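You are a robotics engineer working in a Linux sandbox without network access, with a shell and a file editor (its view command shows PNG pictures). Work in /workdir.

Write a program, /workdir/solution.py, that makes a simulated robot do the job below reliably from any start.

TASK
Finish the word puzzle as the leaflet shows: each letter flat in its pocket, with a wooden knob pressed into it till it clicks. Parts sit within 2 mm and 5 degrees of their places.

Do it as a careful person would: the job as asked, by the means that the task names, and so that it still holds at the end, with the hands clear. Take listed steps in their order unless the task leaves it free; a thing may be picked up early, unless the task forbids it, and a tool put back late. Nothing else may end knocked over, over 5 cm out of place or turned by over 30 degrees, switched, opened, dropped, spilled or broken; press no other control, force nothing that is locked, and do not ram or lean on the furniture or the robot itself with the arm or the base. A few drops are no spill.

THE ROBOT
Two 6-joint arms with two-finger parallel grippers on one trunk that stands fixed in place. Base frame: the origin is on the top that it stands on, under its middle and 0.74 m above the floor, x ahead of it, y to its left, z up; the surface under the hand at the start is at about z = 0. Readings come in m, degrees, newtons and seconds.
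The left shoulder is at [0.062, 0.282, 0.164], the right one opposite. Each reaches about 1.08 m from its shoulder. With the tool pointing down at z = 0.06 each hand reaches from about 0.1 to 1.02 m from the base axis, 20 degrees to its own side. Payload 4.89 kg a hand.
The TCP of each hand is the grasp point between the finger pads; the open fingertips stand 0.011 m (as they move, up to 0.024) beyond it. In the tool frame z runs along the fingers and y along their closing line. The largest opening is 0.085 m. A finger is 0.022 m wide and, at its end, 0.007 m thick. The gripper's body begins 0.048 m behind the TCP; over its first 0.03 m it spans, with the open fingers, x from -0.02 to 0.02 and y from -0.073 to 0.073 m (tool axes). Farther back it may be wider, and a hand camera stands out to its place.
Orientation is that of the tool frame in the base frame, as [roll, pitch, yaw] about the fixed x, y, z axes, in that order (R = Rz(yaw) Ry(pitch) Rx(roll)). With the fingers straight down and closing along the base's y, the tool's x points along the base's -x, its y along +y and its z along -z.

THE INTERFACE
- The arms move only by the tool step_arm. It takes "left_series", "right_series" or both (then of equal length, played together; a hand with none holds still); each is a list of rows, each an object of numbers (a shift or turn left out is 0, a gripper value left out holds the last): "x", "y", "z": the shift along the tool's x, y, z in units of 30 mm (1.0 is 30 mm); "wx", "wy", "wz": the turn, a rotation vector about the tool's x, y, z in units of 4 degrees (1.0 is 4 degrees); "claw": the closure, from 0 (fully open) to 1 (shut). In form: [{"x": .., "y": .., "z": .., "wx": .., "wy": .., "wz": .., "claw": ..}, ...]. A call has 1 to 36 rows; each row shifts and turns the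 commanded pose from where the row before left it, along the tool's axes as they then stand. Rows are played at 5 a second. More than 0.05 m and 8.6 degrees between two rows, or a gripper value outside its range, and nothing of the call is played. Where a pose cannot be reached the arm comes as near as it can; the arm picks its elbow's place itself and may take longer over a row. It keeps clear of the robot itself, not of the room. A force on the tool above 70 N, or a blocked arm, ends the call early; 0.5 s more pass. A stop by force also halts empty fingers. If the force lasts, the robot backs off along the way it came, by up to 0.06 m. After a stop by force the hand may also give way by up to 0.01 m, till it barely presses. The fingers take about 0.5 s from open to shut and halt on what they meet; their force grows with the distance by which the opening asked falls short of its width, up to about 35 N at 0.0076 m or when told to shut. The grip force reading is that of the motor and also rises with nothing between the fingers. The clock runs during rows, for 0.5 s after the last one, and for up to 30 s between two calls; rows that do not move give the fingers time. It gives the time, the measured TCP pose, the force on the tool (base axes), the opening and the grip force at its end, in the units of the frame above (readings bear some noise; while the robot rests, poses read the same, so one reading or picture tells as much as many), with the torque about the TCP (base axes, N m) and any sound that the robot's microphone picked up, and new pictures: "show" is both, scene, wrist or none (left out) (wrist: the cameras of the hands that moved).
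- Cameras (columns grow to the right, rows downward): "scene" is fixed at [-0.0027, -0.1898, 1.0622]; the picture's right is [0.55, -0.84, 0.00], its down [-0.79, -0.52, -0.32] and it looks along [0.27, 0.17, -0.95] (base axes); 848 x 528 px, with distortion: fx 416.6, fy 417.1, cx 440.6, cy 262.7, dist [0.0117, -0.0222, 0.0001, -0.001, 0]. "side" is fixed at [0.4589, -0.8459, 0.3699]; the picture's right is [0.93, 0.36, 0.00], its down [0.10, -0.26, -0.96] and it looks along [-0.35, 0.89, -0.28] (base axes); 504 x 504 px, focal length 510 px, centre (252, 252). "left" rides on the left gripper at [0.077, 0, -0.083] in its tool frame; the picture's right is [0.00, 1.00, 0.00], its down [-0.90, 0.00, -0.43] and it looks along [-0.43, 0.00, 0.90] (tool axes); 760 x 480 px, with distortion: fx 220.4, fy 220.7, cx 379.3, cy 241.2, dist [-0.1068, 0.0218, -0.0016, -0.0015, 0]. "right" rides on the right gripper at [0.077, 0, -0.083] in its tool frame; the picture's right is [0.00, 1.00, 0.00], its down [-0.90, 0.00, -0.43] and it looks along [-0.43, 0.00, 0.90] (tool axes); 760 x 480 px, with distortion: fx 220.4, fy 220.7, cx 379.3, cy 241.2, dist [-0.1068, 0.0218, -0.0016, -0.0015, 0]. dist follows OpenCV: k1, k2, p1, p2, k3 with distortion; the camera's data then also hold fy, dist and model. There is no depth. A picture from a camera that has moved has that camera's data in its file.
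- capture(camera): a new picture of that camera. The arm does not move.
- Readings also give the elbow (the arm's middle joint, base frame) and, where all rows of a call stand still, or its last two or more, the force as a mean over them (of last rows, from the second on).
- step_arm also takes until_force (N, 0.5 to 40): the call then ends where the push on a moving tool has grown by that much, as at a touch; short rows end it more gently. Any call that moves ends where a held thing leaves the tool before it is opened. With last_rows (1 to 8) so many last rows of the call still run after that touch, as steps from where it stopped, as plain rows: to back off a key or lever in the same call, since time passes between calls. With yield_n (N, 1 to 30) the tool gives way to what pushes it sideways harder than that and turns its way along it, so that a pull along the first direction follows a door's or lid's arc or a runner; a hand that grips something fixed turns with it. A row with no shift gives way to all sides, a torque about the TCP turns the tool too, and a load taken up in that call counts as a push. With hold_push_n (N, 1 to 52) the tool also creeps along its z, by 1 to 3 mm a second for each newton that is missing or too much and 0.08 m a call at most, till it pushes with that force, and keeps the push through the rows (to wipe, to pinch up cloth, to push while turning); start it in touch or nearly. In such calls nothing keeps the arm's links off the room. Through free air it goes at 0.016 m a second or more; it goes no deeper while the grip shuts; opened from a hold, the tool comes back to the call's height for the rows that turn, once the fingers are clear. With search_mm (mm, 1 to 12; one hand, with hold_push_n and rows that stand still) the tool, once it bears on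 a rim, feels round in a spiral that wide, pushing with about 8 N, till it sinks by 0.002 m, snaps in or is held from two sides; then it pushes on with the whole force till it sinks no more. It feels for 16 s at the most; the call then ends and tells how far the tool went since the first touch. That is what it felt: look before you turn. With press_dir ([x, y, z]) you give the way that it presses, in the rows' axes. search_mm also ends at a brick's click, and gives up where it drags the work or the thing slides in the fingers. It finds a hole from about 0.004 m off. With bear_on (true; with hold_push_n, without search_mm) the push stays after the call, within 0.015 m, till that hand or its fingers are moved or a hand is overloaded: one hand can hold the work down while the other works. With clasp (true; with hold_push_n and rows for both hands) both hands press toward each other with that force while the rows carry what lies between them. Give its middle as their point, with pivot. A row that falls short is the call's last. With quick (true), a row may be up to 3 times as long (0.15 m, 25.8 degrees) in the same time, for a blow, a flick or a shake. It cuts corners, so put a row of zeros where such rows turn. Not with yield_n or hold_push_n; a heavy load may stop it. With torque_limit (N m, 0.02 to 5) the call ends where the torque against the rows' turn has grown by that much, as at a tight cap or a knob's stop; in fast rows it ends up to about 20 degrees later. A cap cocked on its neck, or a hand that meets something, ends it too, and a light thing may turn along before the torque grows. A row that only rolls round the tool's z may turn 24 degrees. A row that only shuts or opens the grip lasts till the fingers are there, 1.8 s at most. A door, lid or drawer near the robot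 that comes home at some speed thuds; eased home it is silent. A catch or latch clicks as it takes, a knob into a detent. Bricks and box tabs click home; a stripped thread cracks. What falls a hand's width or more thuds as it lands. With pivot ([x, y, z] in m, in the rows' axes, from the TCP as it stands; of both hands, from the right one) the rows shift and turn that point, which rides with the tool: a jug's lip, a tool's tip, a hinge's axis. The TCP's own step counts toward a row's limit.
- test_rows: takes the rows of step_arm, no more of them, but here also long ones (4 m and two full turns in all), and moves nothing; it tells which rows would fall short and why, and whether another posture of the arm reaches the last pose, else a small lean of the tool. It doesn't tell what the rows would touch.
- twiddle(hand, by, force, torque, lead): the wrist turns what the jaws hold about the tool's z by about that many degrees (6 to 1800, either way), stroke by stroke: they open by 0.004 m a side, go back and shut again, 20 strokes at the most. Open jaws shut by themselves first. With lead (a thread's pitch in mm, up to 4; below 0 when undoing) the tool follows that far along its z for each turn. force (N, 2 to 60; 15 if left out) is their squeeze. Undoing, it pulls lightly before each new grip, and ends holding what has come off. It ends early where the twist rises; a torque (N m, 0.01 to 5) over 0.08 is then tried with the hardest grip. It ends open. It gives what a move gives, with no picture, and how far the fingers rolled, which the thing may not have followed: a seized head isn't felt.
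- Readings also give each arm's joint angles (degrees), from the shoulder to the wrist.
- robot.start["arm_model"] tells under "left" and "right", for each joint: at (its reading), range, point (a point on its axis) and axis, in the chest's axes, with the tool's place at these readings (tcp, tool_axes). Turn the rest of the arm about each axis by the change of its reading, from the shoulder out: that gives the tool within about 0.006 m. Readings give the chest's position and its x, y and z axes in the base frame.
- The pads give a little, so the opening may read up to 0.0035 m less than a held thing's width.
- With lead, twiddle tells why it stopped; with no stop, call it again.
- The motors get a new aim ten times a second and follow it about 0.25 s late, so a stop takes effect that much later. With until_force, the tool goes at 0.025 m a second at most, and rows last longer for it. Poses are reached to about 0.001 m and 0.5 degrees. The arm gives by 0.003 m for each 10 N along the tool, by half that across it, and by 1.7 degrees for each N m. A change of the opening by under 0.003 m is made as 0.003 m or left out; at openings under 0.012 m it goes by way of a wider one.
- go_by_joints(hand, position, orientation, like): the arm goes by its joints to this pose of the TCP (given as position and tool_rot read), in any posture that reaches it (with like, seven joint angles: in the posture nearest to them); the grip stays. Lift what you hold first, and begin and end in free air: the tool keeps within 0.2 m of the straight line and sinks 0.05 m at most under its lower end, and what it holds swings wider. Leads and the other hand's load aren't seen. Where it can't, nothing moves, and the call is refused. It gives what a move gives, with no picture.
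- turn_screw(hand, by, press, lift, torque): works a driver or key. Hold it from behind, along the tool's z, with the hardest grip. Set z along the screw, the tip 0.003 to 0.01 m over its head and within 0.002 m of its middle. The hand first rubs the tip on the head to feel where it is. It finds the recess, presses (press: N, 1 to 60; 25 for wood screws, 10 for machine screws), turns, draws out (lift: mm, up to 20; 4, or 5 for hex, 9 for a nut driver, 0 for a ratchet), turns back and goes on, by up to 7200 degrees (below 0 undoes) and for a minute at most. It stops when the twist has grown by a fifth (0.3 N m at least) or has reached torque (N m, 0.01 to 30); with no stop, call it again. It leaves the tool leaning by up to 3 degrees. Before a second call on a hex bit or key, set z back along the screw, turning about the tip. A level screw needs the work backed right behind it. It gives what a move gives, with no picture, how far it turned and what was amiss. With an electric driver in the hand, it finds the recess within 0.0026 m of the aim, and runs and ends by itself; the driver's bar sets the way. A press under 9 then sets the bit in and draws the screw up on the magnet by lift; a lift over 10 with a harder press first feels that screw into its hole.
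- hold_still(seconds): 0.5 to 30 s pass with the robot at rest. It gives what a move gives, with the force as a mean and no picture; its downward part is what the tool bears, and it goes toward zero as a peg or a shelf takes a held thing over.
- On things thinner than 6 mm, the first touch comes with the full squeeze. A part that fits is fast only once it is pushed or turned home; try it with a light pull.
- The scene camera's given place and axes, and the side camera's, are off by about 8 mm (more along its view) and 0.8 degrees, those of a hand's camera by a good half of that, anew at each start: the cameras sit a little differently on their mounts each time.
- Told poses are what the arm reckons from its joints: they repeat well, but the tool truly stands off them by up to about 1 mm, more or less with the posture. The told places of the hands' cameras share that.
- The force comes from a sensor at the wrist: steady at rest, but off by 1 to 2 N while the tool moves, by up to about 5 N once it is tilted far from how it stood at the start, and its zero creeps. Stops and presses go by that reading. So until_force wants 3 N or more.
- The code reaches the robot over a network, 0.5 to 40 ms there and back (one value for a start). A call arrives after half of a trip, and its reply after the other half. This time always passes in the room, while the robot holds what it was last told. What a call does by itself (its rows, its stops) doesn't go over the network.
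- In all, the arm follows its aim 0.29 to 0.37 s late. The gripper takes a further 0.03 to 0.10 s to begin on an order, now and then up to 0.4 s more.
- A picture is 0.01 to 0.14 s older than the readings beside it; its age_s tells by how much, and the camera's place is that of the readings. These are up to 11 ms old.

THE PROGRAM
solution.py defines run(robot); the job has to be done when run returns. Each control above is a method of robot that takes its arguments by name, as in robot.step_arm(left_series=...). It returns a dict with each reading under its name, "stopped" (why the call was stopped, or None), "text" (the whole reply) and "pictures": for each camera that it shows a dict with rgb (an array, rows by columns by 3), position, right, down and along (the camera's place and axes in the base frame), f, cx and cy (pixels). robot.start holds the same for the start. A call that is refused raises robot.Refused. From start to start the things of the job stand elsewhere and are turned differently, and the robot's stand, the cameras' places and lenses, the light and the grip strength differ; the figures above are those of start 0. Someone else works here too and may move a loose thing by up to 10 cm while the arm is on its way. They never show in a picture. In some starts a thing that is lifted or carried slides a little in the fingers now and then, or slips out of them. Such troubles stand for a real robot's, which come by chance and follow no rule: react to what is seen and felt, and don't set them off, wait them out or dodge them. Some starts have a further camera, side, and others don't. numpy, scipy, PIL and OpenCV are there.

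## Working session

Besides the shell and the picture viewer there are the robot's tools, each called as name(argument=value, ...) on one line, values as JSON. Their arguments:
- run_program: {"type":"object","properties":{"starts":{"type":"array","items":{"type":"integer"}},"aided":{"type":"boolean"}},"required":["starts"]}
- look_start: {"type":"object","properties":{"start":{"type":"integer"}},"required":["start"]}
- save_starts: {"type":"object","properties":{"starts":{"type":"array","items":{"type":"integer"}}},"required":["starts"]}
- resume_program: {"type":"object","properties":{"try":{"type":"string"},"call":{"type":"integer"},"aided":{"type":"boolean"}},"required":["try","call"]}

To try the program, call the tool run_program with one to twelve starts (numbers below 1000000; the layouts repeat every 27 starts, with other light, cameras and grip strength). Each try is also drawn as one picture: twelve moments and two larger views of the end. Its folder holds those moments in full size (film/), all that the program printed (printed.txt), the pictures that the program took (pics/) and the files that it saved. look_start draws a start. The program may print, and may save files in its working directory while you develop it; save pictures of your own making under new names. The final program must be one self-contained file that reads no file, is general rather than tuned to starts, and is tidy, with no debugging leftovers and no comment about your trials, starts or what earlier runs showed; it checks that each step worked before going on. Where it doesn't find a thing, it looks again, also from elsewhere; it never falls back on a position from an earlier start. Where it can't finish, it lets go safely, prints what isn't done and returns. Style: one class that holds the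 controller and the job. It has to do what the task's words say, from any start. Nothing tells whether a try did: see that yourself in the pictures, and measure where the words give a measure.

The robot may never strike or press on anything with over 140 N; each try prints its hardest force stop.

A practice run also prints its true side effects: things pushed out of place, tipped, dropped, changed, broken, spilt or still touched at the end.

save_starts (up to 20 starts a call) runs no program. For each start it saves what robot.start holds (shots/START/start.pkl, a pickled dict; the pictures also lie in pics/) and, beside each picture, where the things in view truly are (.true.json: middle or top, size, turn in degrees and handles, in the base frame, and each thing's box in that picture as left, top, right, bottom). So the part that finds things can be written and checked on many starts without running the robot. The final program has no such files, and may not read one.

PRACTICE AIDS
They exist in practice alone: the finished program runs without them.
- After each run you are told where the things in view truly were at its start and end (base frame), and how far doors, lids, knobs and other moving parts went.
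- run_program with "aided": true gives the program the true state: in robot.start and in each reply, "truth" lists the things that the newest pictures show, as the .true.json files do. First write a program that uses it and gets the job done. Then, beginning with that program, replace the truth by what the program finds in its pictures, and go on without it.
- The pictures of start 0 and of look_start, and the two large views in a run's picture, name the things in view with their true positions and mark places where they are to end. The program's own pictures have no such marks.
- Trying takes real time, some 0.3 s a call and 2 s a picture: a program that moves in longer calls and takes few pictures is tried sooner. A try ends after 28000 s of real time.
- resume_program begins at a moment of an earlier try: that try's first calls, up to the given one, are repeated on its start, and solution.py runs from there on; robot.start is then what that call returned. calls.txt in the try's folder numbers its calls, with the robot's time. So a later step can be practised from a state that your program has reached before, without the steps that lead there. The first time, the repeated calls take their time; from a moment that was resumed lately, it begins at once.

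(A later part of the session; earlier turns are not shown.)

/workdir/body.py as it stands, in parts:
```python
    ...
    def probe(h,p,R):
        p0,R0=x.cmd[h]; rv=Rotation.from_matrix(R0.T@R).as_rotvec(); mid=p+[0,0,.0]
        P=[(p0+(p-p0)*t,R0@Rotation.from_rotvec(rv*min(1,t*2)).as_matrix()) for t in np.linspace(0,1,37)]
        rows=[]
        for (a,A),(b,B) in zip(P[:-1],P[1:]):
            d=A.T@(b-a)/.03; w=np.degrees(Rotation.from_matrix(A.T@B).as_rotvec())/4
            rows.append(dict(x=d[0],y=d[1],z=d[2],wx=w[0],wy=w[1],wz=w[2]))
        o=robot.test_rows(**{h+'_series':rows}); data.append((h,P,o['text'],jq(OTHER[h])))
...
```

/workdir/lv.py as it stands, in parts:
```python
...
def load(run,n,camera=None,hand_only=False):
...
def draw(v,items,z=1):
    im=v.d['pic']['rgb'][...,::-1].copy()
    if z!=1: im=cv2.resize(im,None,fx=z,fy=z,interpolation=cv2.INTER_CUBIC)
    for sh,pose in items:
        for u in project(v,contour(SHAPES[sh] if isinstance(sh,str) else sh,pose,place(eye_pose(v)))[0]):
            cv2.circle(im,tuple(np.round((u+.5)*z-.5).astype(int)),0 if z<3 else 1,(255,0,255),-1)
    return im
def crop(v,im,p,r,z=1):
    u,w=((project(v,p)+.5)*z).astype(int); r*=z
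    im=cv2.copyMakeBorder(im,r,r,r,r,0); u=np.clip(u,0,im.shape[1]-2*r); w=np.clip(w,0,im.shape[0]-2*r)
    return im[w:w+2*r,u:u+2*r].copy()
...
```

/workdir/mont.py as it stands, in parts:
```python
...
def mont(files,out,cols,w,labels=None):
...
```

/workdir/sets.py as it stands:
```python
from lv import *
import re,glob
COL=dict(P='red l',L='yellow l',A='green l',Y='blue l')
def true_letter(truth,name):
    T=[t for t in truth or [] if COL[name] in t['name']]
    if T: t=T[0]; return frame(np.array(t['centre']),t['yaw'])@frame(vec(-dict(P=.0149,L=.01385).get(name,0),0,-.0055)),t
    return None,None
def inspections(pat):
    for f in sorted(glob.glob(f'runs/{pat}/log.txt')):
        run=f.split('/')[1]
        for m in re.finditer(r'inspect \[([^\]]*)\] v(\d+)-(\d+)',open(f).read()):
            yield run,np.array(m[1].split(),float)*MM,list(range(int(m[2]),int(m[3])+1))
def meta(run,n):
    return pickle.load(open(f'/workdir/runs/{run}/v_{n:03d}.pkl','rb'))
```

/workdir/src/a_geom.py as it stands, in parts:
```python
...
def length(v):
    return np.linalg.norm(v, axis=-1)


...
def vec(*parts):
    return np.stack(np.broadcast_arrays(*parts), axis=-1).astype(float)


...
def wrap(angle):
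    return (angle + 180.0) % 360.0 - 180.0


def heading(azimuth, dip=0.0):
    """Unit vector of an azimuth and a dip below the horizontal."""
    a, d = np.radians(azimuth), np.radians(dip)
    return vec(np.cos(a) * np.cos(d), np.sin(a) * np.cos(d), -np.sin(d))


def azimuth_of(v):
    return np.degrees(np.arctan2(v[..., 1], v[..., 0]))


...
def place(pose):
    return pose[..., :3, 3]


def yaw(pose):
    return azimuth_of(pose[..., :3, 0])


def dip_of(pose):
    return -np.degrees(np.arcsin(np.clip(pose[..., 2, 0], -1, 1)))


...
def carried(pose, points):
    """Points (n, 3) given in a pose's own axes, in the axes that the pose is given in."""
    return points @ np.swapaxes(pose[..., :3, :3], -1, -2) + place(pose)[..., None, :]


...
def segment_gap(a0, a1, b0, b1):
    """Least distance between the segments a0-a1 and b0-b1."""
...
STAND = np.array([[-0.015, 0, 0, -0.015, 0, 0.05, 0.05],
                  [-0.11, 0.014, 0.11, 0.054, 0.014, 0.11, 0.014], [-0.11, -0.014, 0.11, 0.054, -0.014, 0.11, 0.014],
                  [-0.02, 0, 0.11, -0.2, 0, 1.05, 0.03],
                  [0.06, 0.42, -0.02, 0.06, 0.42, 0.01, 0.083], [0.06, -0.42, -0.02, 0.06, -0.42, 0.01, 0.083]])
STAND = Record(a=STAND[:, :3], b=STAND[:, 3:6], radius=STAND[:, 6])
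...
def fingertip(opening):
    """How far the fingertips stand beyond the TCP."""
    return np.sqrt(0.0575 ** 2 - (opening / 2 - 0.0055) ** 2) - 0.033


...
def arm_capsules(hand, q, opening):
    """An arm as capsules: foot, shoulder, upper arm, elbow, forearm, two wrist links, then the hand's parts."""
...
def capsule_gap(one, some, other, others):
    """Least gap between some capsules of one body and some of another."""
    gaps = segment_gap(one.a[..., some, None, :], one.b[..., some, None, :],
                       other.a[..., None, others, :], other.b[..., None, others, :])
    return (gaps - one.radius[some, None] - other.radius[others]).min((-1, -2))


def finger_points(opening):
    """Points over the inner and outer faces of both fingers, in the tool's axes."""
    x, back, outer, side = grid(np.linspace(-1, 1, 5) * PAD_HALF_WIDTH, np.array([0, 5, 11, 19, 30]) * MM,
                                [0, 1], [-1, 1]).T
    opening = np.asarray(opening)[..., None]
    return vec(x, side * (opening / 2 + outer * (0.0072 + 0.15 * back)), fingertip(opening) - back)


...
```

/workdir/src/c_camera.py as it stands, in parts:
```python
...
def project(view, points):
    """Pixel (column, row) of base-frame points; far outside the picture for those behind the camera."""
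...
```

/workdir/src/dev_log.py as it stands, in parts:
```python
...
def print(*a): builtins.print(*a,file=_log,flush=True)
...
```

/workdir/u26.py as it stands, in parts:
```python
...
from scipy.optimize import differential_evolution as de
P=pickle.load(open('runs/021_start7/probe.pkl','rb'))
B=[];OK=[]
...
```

View /workdir/v/a.png

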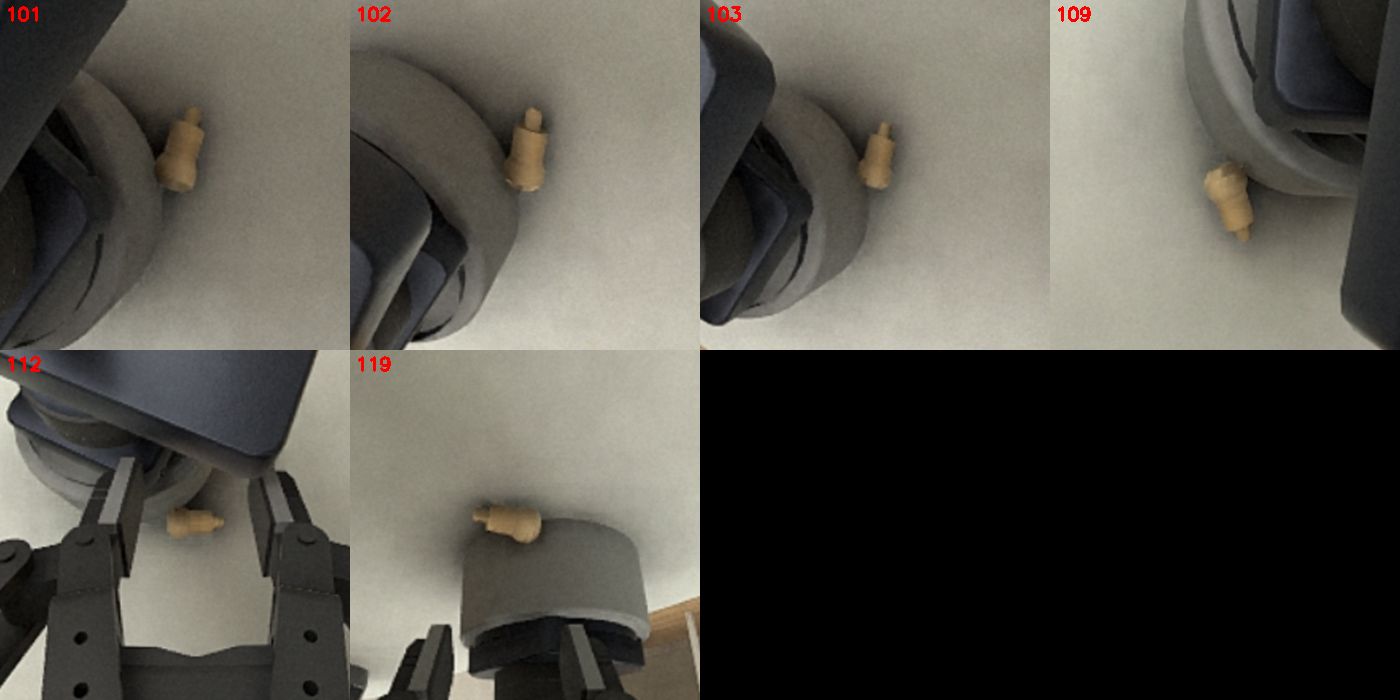

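```bash
cd /workdir && cat > u42.py <<'E'
from sets import *
import collections
P=pickle.load(open('runs/021_start7/probe.pkl','rb'))
print(collections.Counter(re.sub(r'[-\d.]+','#',t)[:260] for h,T,q,t in P).most_common(6))
R=[]
for h,T,q,t in P:
    ok='every row is in reach' in t
    fp=carried(T,finger_points(.03)); d=length((fp-[-.015,0,0])[:,:2]).min()
    tip=carried(T,vec(0,0,[fingertip(.03)]))[0]
    R.append((ok,d*1e3,length((tip-[-.015,0,0])[:2])*1e3,length((place(T)-[-.015,0,0])[:2])*1e3,azimuth_of(place(T)-[-.015,0,0]),wrap(yaw(T)-azimuth_of(place(T)-[-.015,0,0])),-dip_of(T),q[0],h=='left'))
R=np.array(R); np.set_printoptions(precision=0)
print(R[:,0].sum(),len(R)); A=R[R[:,0]>0]; print(A[np.argsort(A[:,1])][:25])
E
python u42.py
```

```text
[('every row is in reach', 96), ("right hand would fall short: row # (row #: the arm would meet the robot's body; short by # m and # degrees; no clear posture reaches the last pose from here)", 46), ("left hand would fall short: row # (row #: the arm would meet the robot's body; short by # m and # degrees; no clear posture reaches the last pose from here)", 43), ("left hand would fall short: row # (row #: the arm would meet the robot's body; short by # m and # degrees; no clear posture reaches the last pose from here; it does with the tool turned by [#, #, #] degrees about the base axes)", 28), ("right hand would fall short: row # (row #: the arm would meet the robot's body; short by # m and # degrees; no clear posture reaches the last pose from here; it does with the tool turned by [#, #, #] degrees about the base axes)", 27), ("left hand would fall short: row #, # (row #: the arm would meet the robot's body; short by # m and # degrees; another posture of the arm reaches the last pose)", 7)]
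96.0 260
[[   1.   48.   64.   77.  -53.  157.   36.   77.    1.]
 [   1.   55.   71.   75.  -53.  -21.   -9.   69.    0.]
 [   1.   55.   64.   81.   20. -171.   47.   40.    1.]
 [   1.   56.   67.   73.  -49.   -5.  -15.   63.    0.]
 [   1.   57.   68.   79.   38.  169.   27.   52.    1.]
 [   1.   57.   79.   90.  -57.  133.   47.   84.    1.]
 [   1.   58.   68.   87.  -12.  164.   59.   56.    1.]
 [   1.   58.   75.   91.    7.  148.   55.   53.    1.]
 [   1.   58.   81.   89.   15.   43.  -30.   50.    1.]
 [   1.   58.   68.   77.   34.    6.  -22.   55.    1.]
 [   1.   59.   83.   87.  -87.  -67.  -30.   99.    0.]
 [   1.   59.   73.   84.  -47. -162.   29.   67.    1.]
 [   1.   60.   75.   84.  -33. -159.   23.   54.    0.]
 [   1.   60.   82.   92.   12.  136.   39.   58.    1.]
 [   1.   60.   82.   91.  -18. -140.   32.   54.    1.]
 [   1.   61.   88.   89.   99.   64.   -7.   87.    1.]
 [   1.   61.   77.   81. -103.  -22.   -8.   86.    0.]
 [   1.   62.   79.   90.   56.  153.   33.   45.    1.]
 [   1.   62.   73.   91.   -7.  163.   55.   38.    0.]
 [   1.   62.   84.   85.   58.   36.   -1.   72.    1.]
 [   1.   63.   78.   92.  -12.  160.   39.   43.    0.]
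 [   1.   64.   84.   93.   17.  144.   28.   55.    0.]
 [   1.   64.   73.   85.  -33.  175.   32.   66.    1.]
 [   1.   64.   87.   95.   59. -123.   48.   87.    0.]
 [   1.   64.   79.   85.  -26. -162.   16.   59.    0.]]
```

```bash
cd /workdir && cat > u43.py <<'E'
from sets import *
ims=[]; labs=[]
for n in (101,102,103,109,110,111,112,119):
    v=load('030_start137',n); z=3; im=draw(v,[],z)
    for c,r,col in (((-.015,0),.05,(255,0,255)),((0,0),.05,(0,255,0))):
        for u in project(v,vec(*c,0)+r*heading(np.arange(-180,180,4))): cv2.circle(im,tuple(np.round((u+.5)*z-.5).astype(int)),1,col,-1)
    ims.append(crop(v,im,vec(.03,-.02,0),110,z)); labs.append(n)
mont(ims,'v/a.png',4,380,labs)
E
python u43.py
```

```text
(no output)
```

View /workdir/v/a.png

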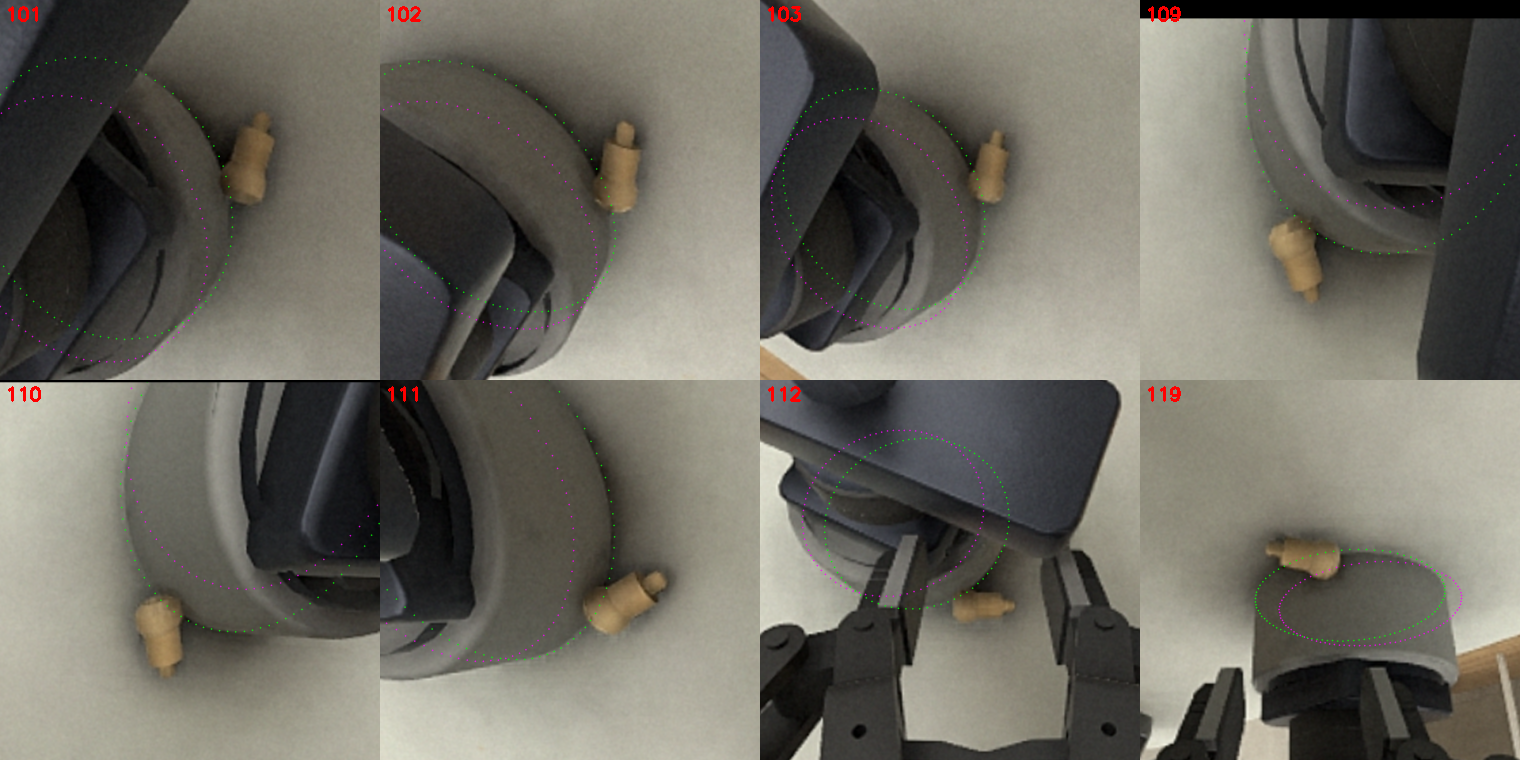

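```bash
cd /workdir && cat > u42.py <<'E'
from sets import *
P=pickle.load(open('runs/021_start7/probe.pkl','rb'))
R=[]
for h,T,q,t in P:
    ok='every row is in reach' in t
    m=re.search(r'short by ([\d.]+) m',t)
    fp=carried(T,finger_points(.03)); d=length(fp[:,:2]).min()
    tip=carried(T,vec(0,0,[fingertip(.03)]))[0]
    arm=arm_capsules(h,q[None],.03)
    foot=Record(a=np.array([[0,0,0.]]),b=np.array([[0,0,.05]]),radius=np.array([.05]))
    R.append((ok,d*1e3,length(tip[:2])*1e3,length(place(T)[:2])*1e3,azimuth_of(place(T)),wrap(yaw(T)-azimuth_of(place(T))),-dip_of(T),q[0],h=='left',
      capsule_gap(arm,np.s_[7:],foot,np.s_[:])[0]*1e3,capsule_gap(arm,np.s_[4:],STAND,np.s_[1:3])[0]*1e3,capsule_gap(arm,np.s_[4:],STAND,np.s_[3:4])[0]*1e3,capsule_gap(arm,np.s_[2:4],STAND,np.s_[3:4])[0]*1e3,float(m[1])*1e3 if m else 0))
R=np.array(R); np.set_printoptions(precision=0)
print('ok dmin tip tcp bearing relaz lean q1 left | foot plate pole elbow short')
A=R[R[:,0]>0]; print(A[np.argsort(A[:,1])][:22]); print('ok mins',A.min(0))
B=R[R[:,0]==0]; print(B[np.argsort(-B[:,1])][:22])
E
python u42.py
```

```text
ok dmin tip tcp bearing relaz lean q1 left | foot plate pole elbow short
[[   1.   43.   61.   76.    9.  147.   55.   53.    1.   14.   20.   71.  150.    0.]
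 [   1.   43.   57.   67.   45.  161.   27.   52.    1.    4.   -2.    2.  240.    0.]
 [   1.   43.   50.   67.   24. -175.   47.   40.    1.   13.    6.   49.  207.    0.]
 [   1.   44.   66.   74.   18.   40.  -30.   50.    1.    4.   -5.   52.  216.    0.]
 [   1.   44.   55.   69.  -63.  167.   36.   77.    1.   10.   13.   18.   97.    0.]
 [   1.   44.   53.   72.  -14.  166.   59.   56.    1.   17.   24.   77.  132.    0.]
 [   1.   45.   68.   77.   14.  134.   39.   58.    1.    7.    1.   41.  163.    0.]
 [   1.   46.   64.   72.  -40. -152.   23.   54.    0.    5.   -2.    1.  236.    0.]
 [   1.   46.   69.   77.  -22. -137.   32.   54.    1.    7.    1.   28.  191.    0.]
 [   1.   47.   65.   75.  -55. -153.   29.   67.    1.   10.    7.   12.  146.    0.]
 [   1.   48.   56.   65.   41.   -2.  -22.   55.    1.    7.   -5.   30.  247.    0.]
 [   1.   48.   58.   76.   -9.  165.   55.   38.    0.   20.   21.   74.  201.    0.]
 [   1.   48.   58.   64.  -59.    5.  -15.   63.    0.    3.   -3.   14.  270.    0.]
 [   1.   49.   71.   79.   20.  141.   28.   55.    0.    9.   -1.   23.  193.    0.]
 [   1.   49.   66.   72.  -31. -156.   16.   59.    0.    5.  -11.  -12.  237.    0.]
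 [   1.   49.   68.   83.    5. -144.   59.   33.    1.   20.   28.   82.  210.    0.]
 [   1.   49.   71.   83.   -5. -135.   59.   58.    0.   16.   25.   79.  124.    0.]
 [   1.   50.   70.   83.  -65.  142.   47.   84.    1.   16.   42.   46.   56.    0.]
 [   1.   50.   63.   77.  -14.  162.   39.   43.    0.   17.    2.   42.  209.    0.]
 [   1.   51.   63.   67.  -64.  -11.   -9.   69.    0.    2.  -10.    9.  282.    0.]
 [   1.   52.   69.   85.  -38. -149.   51.   41.    0.   22.   23.   70.  199.    0.]
 [   1.   52.   73.   83.   64.  145.   33.   45.    1.   15.   20.   23.  243.    0.]]
ok mins [   1.   43.   50.   64. -113. -180.  -37.   33.    0.    2.  -11.  -12.   56.    0.]
[[   0.   88.  112.  105.   90.   18.   16.   75.    1.   -1.   -3.    6.  284.    8.]
 [   0.   85.  103.  100.   94.  -14.    9.   80.    1.    4.    2.   -5.  306.   16.]
 [   0.   78.  104.  105. -107.   97.   50.  110.    0.   17.   17.   27.  229.  157.]
 [   0.   78.  116.  108.  -88.  -64.   43.   58.    0.  -14.    4.   27.  205.   25.]
 [   0.   78.  105.  105.   90.  -93.   40.  104.    1.    9.   30.   29.  275.  140.]
 [   0.   78.  107.  105.  -90.   87.   40.  103.    0.    2.   27.   24.  273.  119.]
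 [   0.   77.  111.  105.  111.   78.   59.   44.    1.   -2.   41.   44.  207.    9.]
 [   0.   76.  107.  102.   75.   41.   18.   70.    1.   -1.  -10.   20.  263.    3.]
 [   0.   76.  102.  102.  -81.   97.   54.  109.    0.   16.   44.   43.  205.  150.]
 [   0.   75.   98.  105.  107. -118.   50.  114.    1.   29.   37.   46.  240.  177.]
 [   0.   74.  106.  103. -109. -103.  -23.   96.    0.   -6.    3.    7.  292.   63.]
 [   0.   73.  100.  100. -107.   93.   33.  102.    0.    2.   13.   15.  278.  130.]
 [   0.   72.  100.   99.   51.   95.  -11.   72.    1.   -5.    9.   23.  286.    5.]
 [   0.   72.   96.  101. -113.  117.   28.  103.    0.   22.   17.   30.  298.  129.]
 [   0.   71.  100.   98.  -50.  -85.   33.   60.    0.   -5.   -1.   38.  195.   10.]
 [   0.   71.  100.   96.   78.  -39.   11.   81.    1.    2.   13.   -7.  300.   27.]
 [   0.   70.   94.  100.  107. -121.   33.  105.    1.   23.   25.   32.  290.  137.]
 [   0.   69.  100.   96.   83.   85.   55.   48.    1.   -2.   25.   49.  188.   14.]
 [   0.   68.   96.   95.   60.   91.  -36.   90.    1.   -4.   27.   24.  221.   10.]
 [   0.   68.   95.   95.  -13.   94.   23.   73.    1.   -3.    3.   33.  158.    6.]
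 [   0.   68.   95.   96.  -78.  -97.   21.   59.    0.   -2.   12.   31.  269.    4.]
 [   0.   68.  100.   97.  -80.  -58.   13.   69.    0.   -7.   12.   14.  285.   16.]]
```

```bash
cd /workdir && cat > u44.py <<'E'
from sets import *
from scipy.optimize import differential_evolution
P=pickle.load(open('runs/021_start7/probe.pkl','rb'))
ok=np.array(['every row is in reach' in t for h,T,q,t in P]); T=np.array([p[1] for p in P]); q=np.array([p[2] for p in P])
short=np.array([float(m[1]) if (m:=re.search(r'short by ([\d.]+) m',p[3])) else 0 for p in P])
use=q[:,0]<86
print(use.sum(),ok[use].sum(), 'q1 ok max',np.sort(q[ok,0])[-8:])
def seg(a,b): return carried(T,np.array([a],float))[:,0],carried(T,np.array([b],float))[:,0]
def gap(x):
    s0,h,R1,y,s1,R2=x
    g1=segment_gap(*seg((0,0,-s0),(0,0,-.25)),vec(0,0,0),vec(0,0,h))-R1
    g2=segment_gap(*seg((0,-y,-s1),(0,y,-s1)),vec(0,0,0),vec(0,0,h))-R2
    return np.minimum(g1,g2)
def loss(x):
    g=gap(x)[use]; s=np.where(ok[use],1,-1); return (1/(1+np.exp(np.clip(s*g/.001,-50,50)))).sum()
for seed in range(3):
    r=differential_evolution(loss,[(-.02,.1),(0,.4),(.05,.15),(0,.07),(-.02,.08),(.04,.13)],seed=seed,maxiter=150,popsize=20)
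    g=gap(r.x); print(r.x*1e3,r.fun,((g>0)!=ok)[use].sum())
np.set_printoptions(precision=0)
bad=np.flatnonzero(((g>0)!=ok)&use)
for i in bad: print(ok[i],P[i][0],np.array([g[i]*1e3,short[i]*1e3,length(place(T[i])[:2])*1e3,azimuth_of(place(T[i])),wrap(yaw(T[i])-azimuth_of(place(T[i]))),-dip_of(T[i])]),q[i])
E
python u44.py
```

```text
235 87 q1 ok max [86.59 87.24 90.76 94.76 97.88 98.78 99.2  99.93]
[  0.18 376.96  71.43  37.63  27.81  67.84] 13.973274777025663 11
[  0.18 269.11  71.43  37.63  27.81  67.84] 13.973274775907889 11
[  0.18 304.77  71.43  37.63  27.81  67.84] 13.973274775607686 11
False right [  1.  24.  72.  39. 145.  40.] [ 57.  21. 121. 115.  59.  45.]
False right [  1.  23.  72.  14. 138.  59.] [ 41.  19. 139. 127.  38.  52.]
True right [ -5.   0.  67. -64. -11.  -9.] [ 69.   0. 150. 158.  85. -36.]
True right [-19.   0. 100. -78. -30.  16.] [ 73.   3. 139. 125.  90.   1.]
True right [ -7.   0.  64. -59.   5. -15.] [ 63.  -0. 152. 159.  77. -62.]
False left [   1.   28.   72.  -39. -137.   40.] [ 55.  19. 125. 121.  56.  52.]
True left [ -6.   0.  65.  41.  -2. -22.] [ 55.   2. 150. 154.  68. -85.]
True left [  -4.    0.   67.   24. -175.   47.] [ 40.   9. 147. 136.  47.  61.]
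True left [ -3.   0.  69. -63. 167.  36.] [77. 32. 98. 93. 89.  1.]
True left [ -4.   0.  67.  45. 161.  27.] [ 52.   2. 148. 144.  64.  76.]
True left [ -2.   0.  96.  78. 107.  21.] [ 57.  -4. 149. 135.  71.  61.]
```

```bash
cd /workdir; cat > u43.py <<'E'
from sets import *
ims=[]; labs=[]
def line(im,v,a,b,col):
    for u in project(v,np.linspace(a,b,40)): cv2.circle(im,tuple(np.round(u).astype(int)),1,col,-1)
for n in (101,103,109,111,112,119):
    v=load('030_start137',n); im=draw(v,[],1)
    im=np.clip(im*1.5,0,255).astype(np.uint8)
    for z,col in ((.10,(0,255,0)),(.12,(255,0,255))):
        C=vec([.065,.065,-.13,-.13],[.027,-.027,-.027,.027],z)
        for i in range(4): line(im,v,C[i],C[(i+1)%4],col)
    for u in project(v,vec(0,0,.04)+.05*heading(np.arange(-180,180,4))): cv2.circle(im,tuple(np.round(u).astype(int)),1,(0,255,255),-1)
    ims.append(im); labs.append(n)
mont(ims,'v/a.png',2,760,labs)
E
python u43.py
```

```text
(no output)
```

View /workdir/v/a.png

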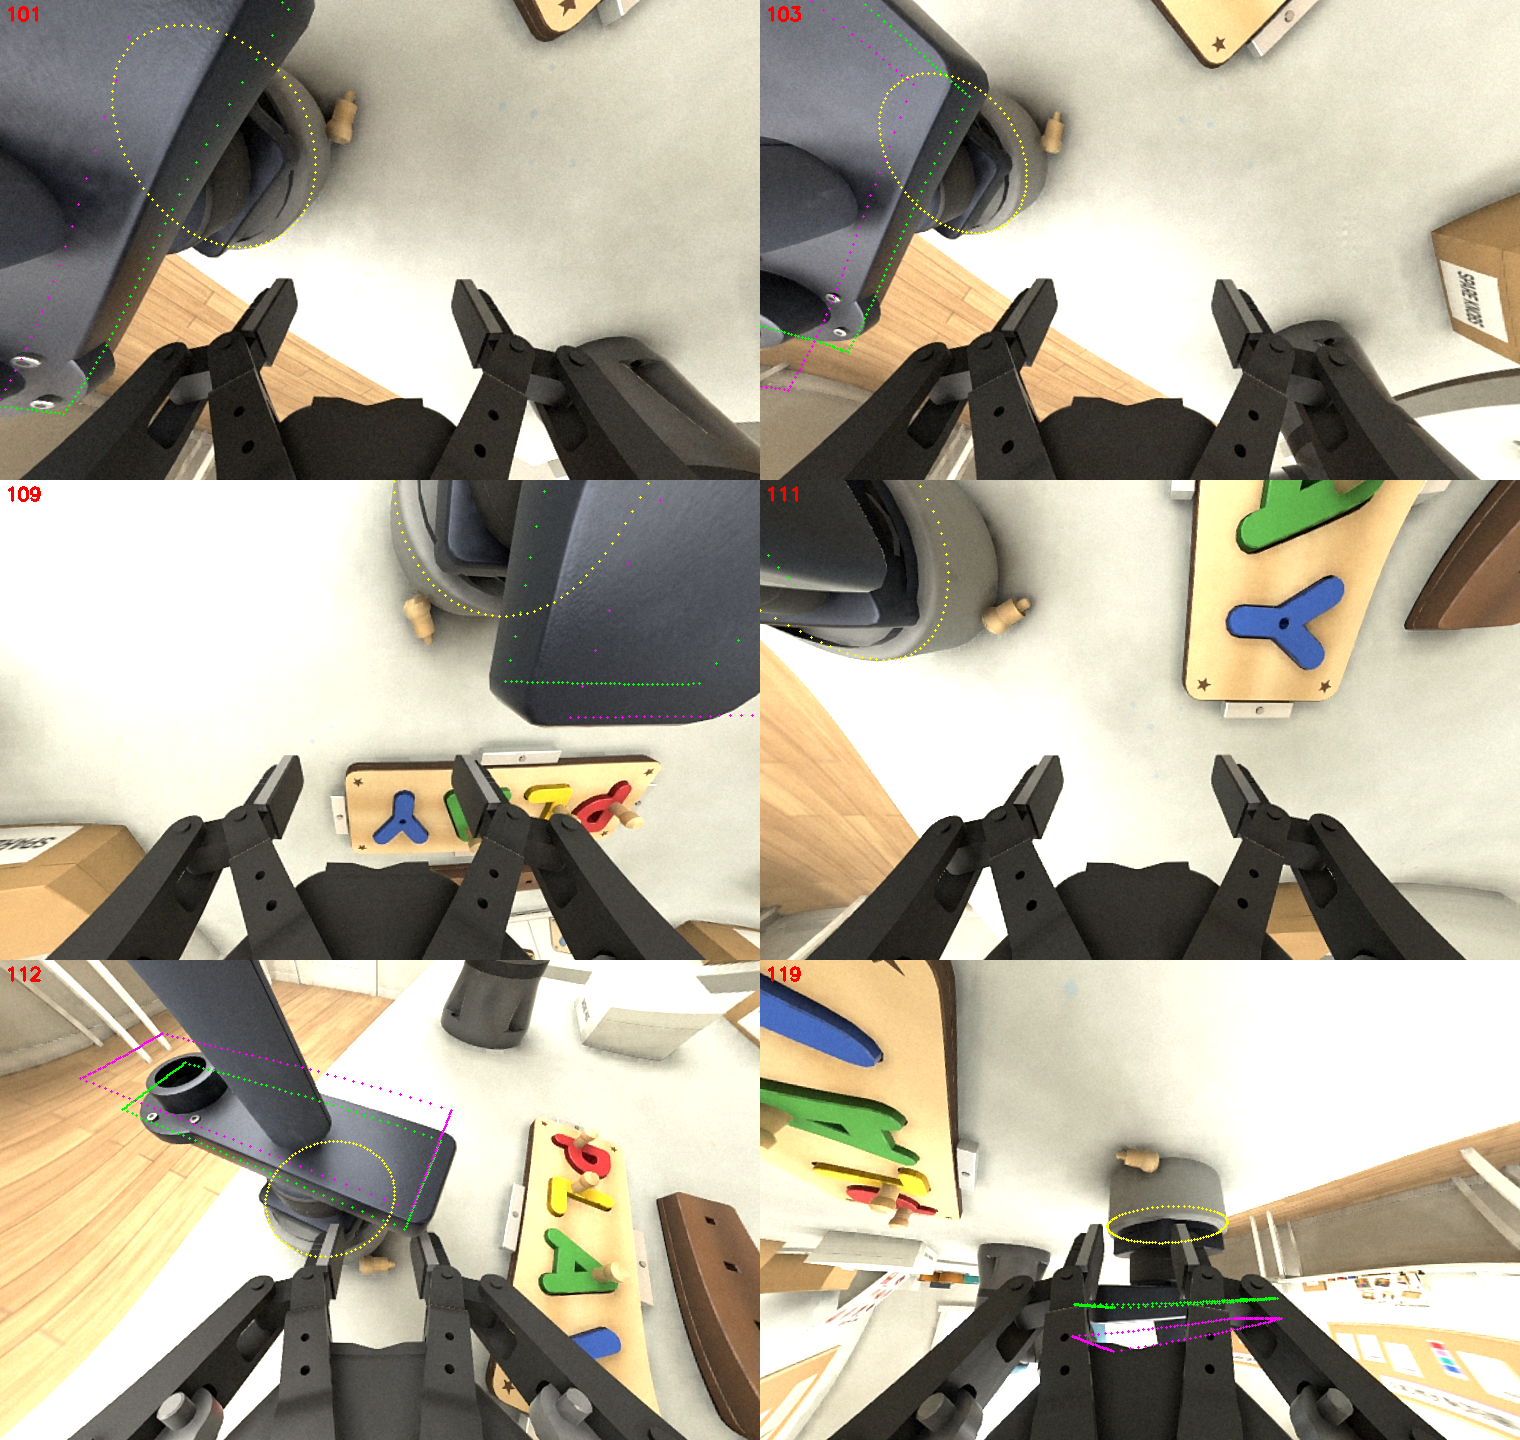

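```bash
cd /workdir && cat mk.sh && wc -l src/*.py && cat src/a_geom.py
```

```text
#!/bin/bash
cd /workdir && python build.py a_geom b_shapes c_camera d_find d_grips e_motion f_job "$@" && python -c "import solution"
  303 src/a_geom.py
  194 src/b_shapes.py
  248 src/c_camera.py
  157 src/d_find.py
  127 src/d_grips.py
   51 src/dev_collect.py
   22 src/dev_collect2.py
   16 src/dev_flip.py
   81 src/dev_log.py
  205 src/e_motion.py
  469 src/f_job.py
 1873 total
"""Finishes the PLAY word puzzle: each letter into its pocket, then a knob into it, as the leaflet orders."""
import itertools
from types import SimpleNamespace as Record

import cv2
import numpy as np
from scipy.spatial.transform import Rotation

MM = 1e-3
UP = np.array([0.0, 0.0, 1.0])


def altered(record, **changes):
    return Record(**{**vars(record), **changes})


# ---------------------------------------------------------------- geometry (m, degrees; poses are 4 x 4)

def length(v):
    return np.linalg.norm(v, axis=-1)


def unit(v):
    return v / (length(v)[..., None] + 1e-12)


def dot(a, b):
    return np.sum(a * b, axis=-1)


def vec(*parts):
    return np.stack(np.broadcast_arrays(*parts), axis=-1).astype(float)


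def grid(*axes):
    return vec(*np.meshgrid(*axes, indexing="ij")).reshape(-1, len(axes))


def wrap(angle):
    return (angle + 180.0) % 360.0 - 180.0


def heading(azimuth, dip=0.0):
    """Unit vector of an azimuth and a dip below the horizontal."""
    a, d = np.radians(azimuth), np.radians(dip)
    return vec(np.cos(a) * np.cos(d), np.sin(a) * np.cos(d), -np.sin(d))


def azimuth_of(v):
    return np.degrees(np.arctan2(v[..., 1], v[..., 0]))


def frame(origin, azimuth=0.0, dip=0.0):
    """Pose whose x has that azimuth and dip, and whose y is level."""
    return from_axes(origin, heading(azimuth, dip), heading(azimuth, dip - 90.0))


def tool_frame(origin, azimuth, lean=0.0):
    """Tool pose with the camera toward an azimuth; a positive lean points the fingers that way too."""
    return from_axes(origin, heading(azimuth, -lean), heading(azimuth, 90.0 - lean))


def from_axes(origin, x, z):
    origin, x, z = np.broadcast_arrays(origin, x, z)
    pose = np.zeros(x.shape[:-1] + (4, 4))
    pose[..., :3, :] = np.stack([x, np.cross(z, x), z, origin], -1)
    pose[..., 3, 3] = 1.0
    return pose


def from_twist(twist):
    """Pose of a shift and a rotation vector."""
    turn = Rotation.from_rotvec(twist[3:], degrees=True).as_matrix()
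    return from_axes(twist[:3], turn[:, 0], turn[:, 2])


def to_twist(pose):
    return np.r_[place(pose), Rotation.from_matrix(pose[:3, :3]).as_rotvec(degrees=True)]


def place(pose):
    return pose[..., :3, 3]


def yaw(pose):
    return azimuth_of(pose[..., :3, 0])


def dip_of(pose):
    return -np.degrees(np.arcsin(np.clip(pose[..., 2, 0], -1, 1)))


def shifted(pose, shift):
    return frame(shift) @ pose


def carried(pose, points):
    """Points (n, 3) given in a pose's own axes, in the axes that the pose is given in."""
    return points @ np.swapaxes(pose[..., :3, :3], -1, -2) + place(pose)[..., None, :]


inverse = np.linalg.inv


def segment_gap(a0, a1, b0, b1):
    """Least distance between the segments a0-a1 and b0-b1."""
    u, v, w = a1 - a0, b1 - b0, a0 - b0
    uu, vv, uv, uw, vw = dot(u, u) + 1e-12, dot(v, v) + 1e-12, dot(u, v), dot(u, w), dot(v, w)
    s = np.clip((uv * vw - vv * uw) / (uu * vv - uv * uv + 1e-14), 0, 1)
    t = np.clip((uv * s + vw) / vv, 0, 1)
    s = np.clip((uv * t - uw) / uu, 0, 1)
    return length(w + s[..., None] * u - t[..., None] * v)


def sample(image, pixels, method=cv2.INTER_LINEAR):
    """An image's values at pixels (..., 2), given as (column, row)."""
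    flat = np.float32(pixels).reshape(-1, 2)
    rows = np.resize(flat, (len(flat) // 256 + 1, 256, 2))
    values = cv2.remap(image, rows, None, method, borderMode=cv2.BORDER_REPLICATE)
    return values.reshape(-1, *image.shape[2:])[:len(flat)].reshape(pixels.shape[:-1] + image.shape[2:])


def signed_distance(mask):
    """By how many pixels each pixel lies outside a mask."""
    return cv2.distanceTransform(1 - mask, cv2.DIST_L2, 5) - cv2.distanceTransform(mask, cv2.DIST_L2, 5)


def outline_gap(shape, points):
    """How far outside a flat shape's outline points lie, given in its own axes."""
    return sample(shape.distance, points[..., 1::-1] / MM + len(shape.distance) // 2)


def solid(pose, half, rounding=0.0, shape=None):
    """A box of those half sizes, grown by a rounding; with a shape, only what lies within its outline."""
    return Record(pose=pose, half=np.array(half, float), rounding=rounding, shape=shape)


def solid_gap(points, solids, reach=0.05):
    """Distance of points (..., 3) from the nearest solid, negative inside; exact up to the reach."""
    flat = points.reshape(-1, 3)
    gap = np.full(len(flat), reach)
    for body in solids:
        local = (flat - place(body.pose)) @ body.pose[:3, :3]
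        out = np.abs(local) - body.half
        near = np.flatnonzero(np.maximum(np.maximum(out[:, 0], out[:, 1]), out[:, 2]) < body.rounding + reach)
        out = out[near] if body.shape is None else vec(outline_gap(body.shape, local[near]), out[near, 2])
        gap[near] = np.minimum(gap[near], length(np.maximum(out, 0)) + np.minimum(out.max(-1), 0) - body.rounding)
    return gap.reshape(points.shape[:-1])


def ground(points, solids, inset=0.0):
    """Height of the table, or of the flat things on it, under points."""
    height = np.zeros(points.shape[:-1])
    for body in solids:
        if body.shape is not None:
            over = outline_gap(body.shape, carried(inverse(body.pose), points)) < -inset
            height = np.maximum(height, over * (place(body.pose)[2] + body.half[2]))
    return height


# ---------------------------------------------------------------- the robot

MIRROR = {"right": np.array([1.0, 1.0, 1.0]), "left": np.array([1.0, -1.0, 1.0])}
OTHER = {"right": "left", "left": "right"}
SHOULDER = np.array([0.06, -0.42, 0.164])
JOINT_LOW = np.array([-167.0, -92.0, 10.0, -62.0, 14.0, -171.0])
JOINT_HIGH = np.array([167.0, 109.0, 156.0, 269.0, 166.0, 171.0])
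DRAWN_IN = np.array([0.0, -35.0, 100.0, 65.0, 90.0, 0.0])
PARKED = np.array([-165.0, -10.0, 90.0, 80.0, 90.0, 0.0])
FULL_OPENING = 0.0852
PAD_HALF_WIDTH = 0.011
CAMERA = np.array([0.077, 0.0, -0.083])
# The camera mast's foot, plate and pole, and the arms' flared feet, as capsules: both ends and a radius.
STAND = np.array([[-0.015, 0, 0, -0.015, 0, 0.05, 0.05],
                  [-0.11, 0.014, 0.11, 0.054, 0.014, 0.11, 0.014], [-0.11, -0.014, 0.11, 0.054, -0.014, 0.11, 0.014],
                  [-0.02, 0, 0.11, -0.2, 0, 1.05, 0.03],
                  [0.06, 0.42, -0.02, 0.06, 0.42, 0.01, 0.083], [0.06, -0.42, -0.02, 0.06, -0.42, 0.01, 0.083]])
STAND = Record(a=STAND[:, :3], b=STAND[:, 3:6], radius=STAND[:, 6])
MARGINS = np.array([22, 22, 18, 6, 6, 5, 5]) * MM
# The robot's own limit for its elbow at the mast is known only roughly, so room to spare there counts for less.
MAST_SHARE = 0.15
JOINT_COST = np.array([0.02, 0.02, 0.02, 0.01, 0.01, 0.01])
HOVER = 0.05
TABLE = solid(frame(-UP), [2.0, 2.0, 1.0])
TRAVEL_FLOOR = solid(frame(-UP), [2.0, 2.0, 1.043])
UNSURVEYED = solid(frame(vec(0.7, 0, 0)), [0.3, 1.0, 0.28])


def fingertip(opening):
    """How far the fingertips stand beyond the TCP."""
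    return np.sqrt(0.0575 ** 2 - (opening / 2 - 0.0055) ** 2) - 0.033


def arm_chain(hand, q):
    """Points and directions along an arm for joint angles q (..., 6), in the base frame."""
    _, q2, q3, q4, q5, q6 = np.moveaxis(np.radians(q), -1, 0)[..., None]
    out, side = heading(q[..., 0]), heading(q[..., 0] + 90.0)
    upper = np.sin(q2) * out + np.cos(q2) * UP
    fore = np.sin(q2 + q3) * out + np.cos(q2 + q3) * UP
    link = np.cos(q2 + q3 - q4) * out - np.sin(q2 + q3 - q4) * UP
    z = np.cross(side, link) * np.sin(q5) + side * np.cos(q5)
    x = -link * np.cos(q6) - np.cross(z, link) * np.sin(q6)
    elbow = SHOULDER + 0.425 * upper
    wrist = elbow + 0.392 * fore
    tcp = wrist + 0.134 * side + 0.1 * link + 0.242 * z
    m = MIRROR[hand]
    return Record(shoulder=SHOULDER * m + 0 * out, elbow=elbow * m, wrist=wrist * m, side=side * m, upper=upper * m,
                  link=link * m, tool=from_axes(tcp * m, x * m, z * m))


def joints_for(hand, tool):
    """Joint angles (..., 6) for tool poses, with the elbow up; NaN where out of reach or range."""
    m = MIRROR[hand]
    x, z = tool[..., :3, 0] * m, tool[..., :3, 2] * m
    w = place(tool) * m - 0.242 * z - SHOULDER
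    with np.errstate(invalid="ignore", divide="ignore"):
        q1 = azimuth_of(w) - np.degrees(np.arcsin(0.134 / np.hypot(w[..., 0], w[..., 1])))
        out, side = heading(q1), heading(q1 + 90.0)
        link = unit(np.cross(z, side))
        w = w - 0.1 * link
        reach, rise = dot(w, out), w[..., 2]
        q3 = np.arccos((reach ** 2 + rise ** 2 - 0.425 ** 2 - 0.392 ** 2) / (2 * 0.425 * 0.392))
        q2 = np.arctan2(reach, rise) - np.arctan2(0.392 * np.sin(q3), 0.425 + 0.392 * np.cos(q3))
        q4 = q2 + q3 - np.arctan2(-link[..., 2], dot(link, out))
        q6 = np.arctan2(-dot(x, np.cross(z, link)), -dot(x, link))
        q = np.degrees(vec(np.radians(q1), q2, q3, q4, np.arccos(dot(z, side)), q6))
        q[..., 3] = wrap(q[..., 3] - 104.0) + 104.0
        return np.where(np.all((q >= JOINT_LOW) & (q <= JOINT_HIGH), -1, keepdims=True), q, np.nan)


def even_way(hand, ends):
    """Postures from one to another, along which the tool rises or sinks evenly."""
    q = np.linspace(*ends, 7)
    tools = arm_chain(hand, q).tool
    heights = place(tools)[:, 2:]
    even = joints_for(hand, shifted(tools, (np.linspace(heights[0], heights[-1], 7) - heights) * UP))
    return np.where(np.isnan(even), q, even)


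def arm_capsules(hand, q, opening):
    """An arm as capsules: foot, shoulder, upper arm, elbow, forearm, two wrist links, then the hand's parts."""
    c = arm_chain(hand, q)
    bend = c.wrist + 0.134 * c.side
    half = opening / 2

    def tool(*point):
        return carried(c.tool, vec(*point)[..., None, :])[..., 0, :]

    parts = [(c.shoulder - 0.12 * UP, c.shoulder + 0.019 * UP, 0.062),
             (c.shoulder + 0.038 * c.side, c.shoulder + 0.158 * c.side, 0.06),
             (c.shoulder + 0.138 * c.side, c.shoulder + 0.138 * c.side + 0.4 * c.upper, 0.05),
             (c.elbow + 0.027 * c.side, c.elbow + 0.147 * c.side, 0.055),
             (c.elbow + 0.007 * c.side, c.wrist + 0.007 * c.side, 0.038),
             (c.wrist - 0.013 * c.side, c.wrist + 0.127 * c.side, 0.04),
             (bend - 0.01 * c.link, bend + 0.11 * c.link, 0.04),
             (tool(0, 0, -0.262), tool(0, 0, -0.1), 0.04),
             (tool(0.082, -0.006, -0.094), tool(0.082, 0.006, -0.094), 0.024),
             (tool(-0.04, 0, -0.11), tool(-0.04, 0, -0.083), 0.016),
             (tool(0, -0.036 - 0.4 * half, -0.062), tool(0, 0.036 + 0.4 * half, -0.062), 0.021),
             (tool(0, -0.02 - 0.7 * half, -0.045), tool(0, -0.004 - half, -0.015), 0.016),
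             (tool(0, 0.02 + 0.7 * half, -0.045), tool(0, 0.004 + half, -0.015), 0.016)]
    return Record(a=np.stack([a for a, _, _ in parts], -2), b=np.stack([b for _, b, _ in parts], -2),
                  radius=np.array([radius for _, _, radius in parts]), tool=c.tool)


def capsule_gap(one, some, other, others):
    """Least gap between some capsules of one body and some of another."""
    gaps = segment_gap(one.a[..., some, None, :], one.b[..., some, None, :],
                       other.a[..., None, others, :], other.b[..., None, others, :])
    return (gaps - one.radius[some, None] - other.radius[others]).min((-1, -2))


def finger_points(opening):
    """Points over the inner and outer faces of both fingers, in the tool's axes."""
    x, back, outer, side = grid(np.linspace(-1, 1, 5) * PAD_HALF_WIDTH, np.array([0, 5, 11, 19, 30]) * MM,
                                [0, 1], [-1, 1]).T
    opening = np.asarray(opening)[..., None]
    return vec(x, side * (opening / 2 + outer * (0.0072 + 0.15 * back)), fingertip(opening) - back)


def clearance(hand, q, opening, solids, other_q=PARKED):
    """Room to spare for an arm in the postures q (n, 6); negative where it comes too near to anything."""
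    arm, other = arm_capsules(hand, q, opening), arm_capsules(OTHER[hand], other_q, FULL_OPENING)
    balls = np.linspace(arm.a[:, 4:11], arm.b[:, 4:11], 5, axis=2)
    return np.min([capsule_gap(arm, np.s_[5:], arm, np.s_[:3]) - 0.036,
                   capsule_gap(arm, np.s_[8:], arm, np.s_[3:5]) - 0.02,
                   capsule_gap(arm, np.s_[2:], other, np.s_[:]) - 0.036,
                   (capsule_gap(arm, np.s_[2:4], STAND, np.s_[3:4]) - 0.028) * MAST_SHARE,
                   capsule_gap(arm, np.s_[4:], STAND, np.s_[:]) - 0.007,
                   (solid_gap(balls, solids + [TABLE], 0.07) - (arm.radius[4:11] + MARGINS)[:, None]).min((1, 2)),
                   solid_gap(carried(arm.tool, finger_points(opening)) + MM * UP, solids).min(1) - 1.2 * MM], 0)


def room(hand, tools, opening, solids, lifts=(0.0, 0.012, HOVER)):
    """The least clearance on the way straight down to tool poses (n, 4, 4); negative too where out of reach."""
    spare, opening = np.ones(len(tools)), np.broadcast_to(opening, len(tools))
    for lift in lifts:
        q = joints_for(hand, shifted(tools, lift * UP))
        spare[np.isnan(q[:, 0])] = -1.0
        free = spare > 0
        if free.any():
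            spare[free] = np.minimum(spare[free], clearance(hand, q[free], opening[free], solids))
    return spare
```

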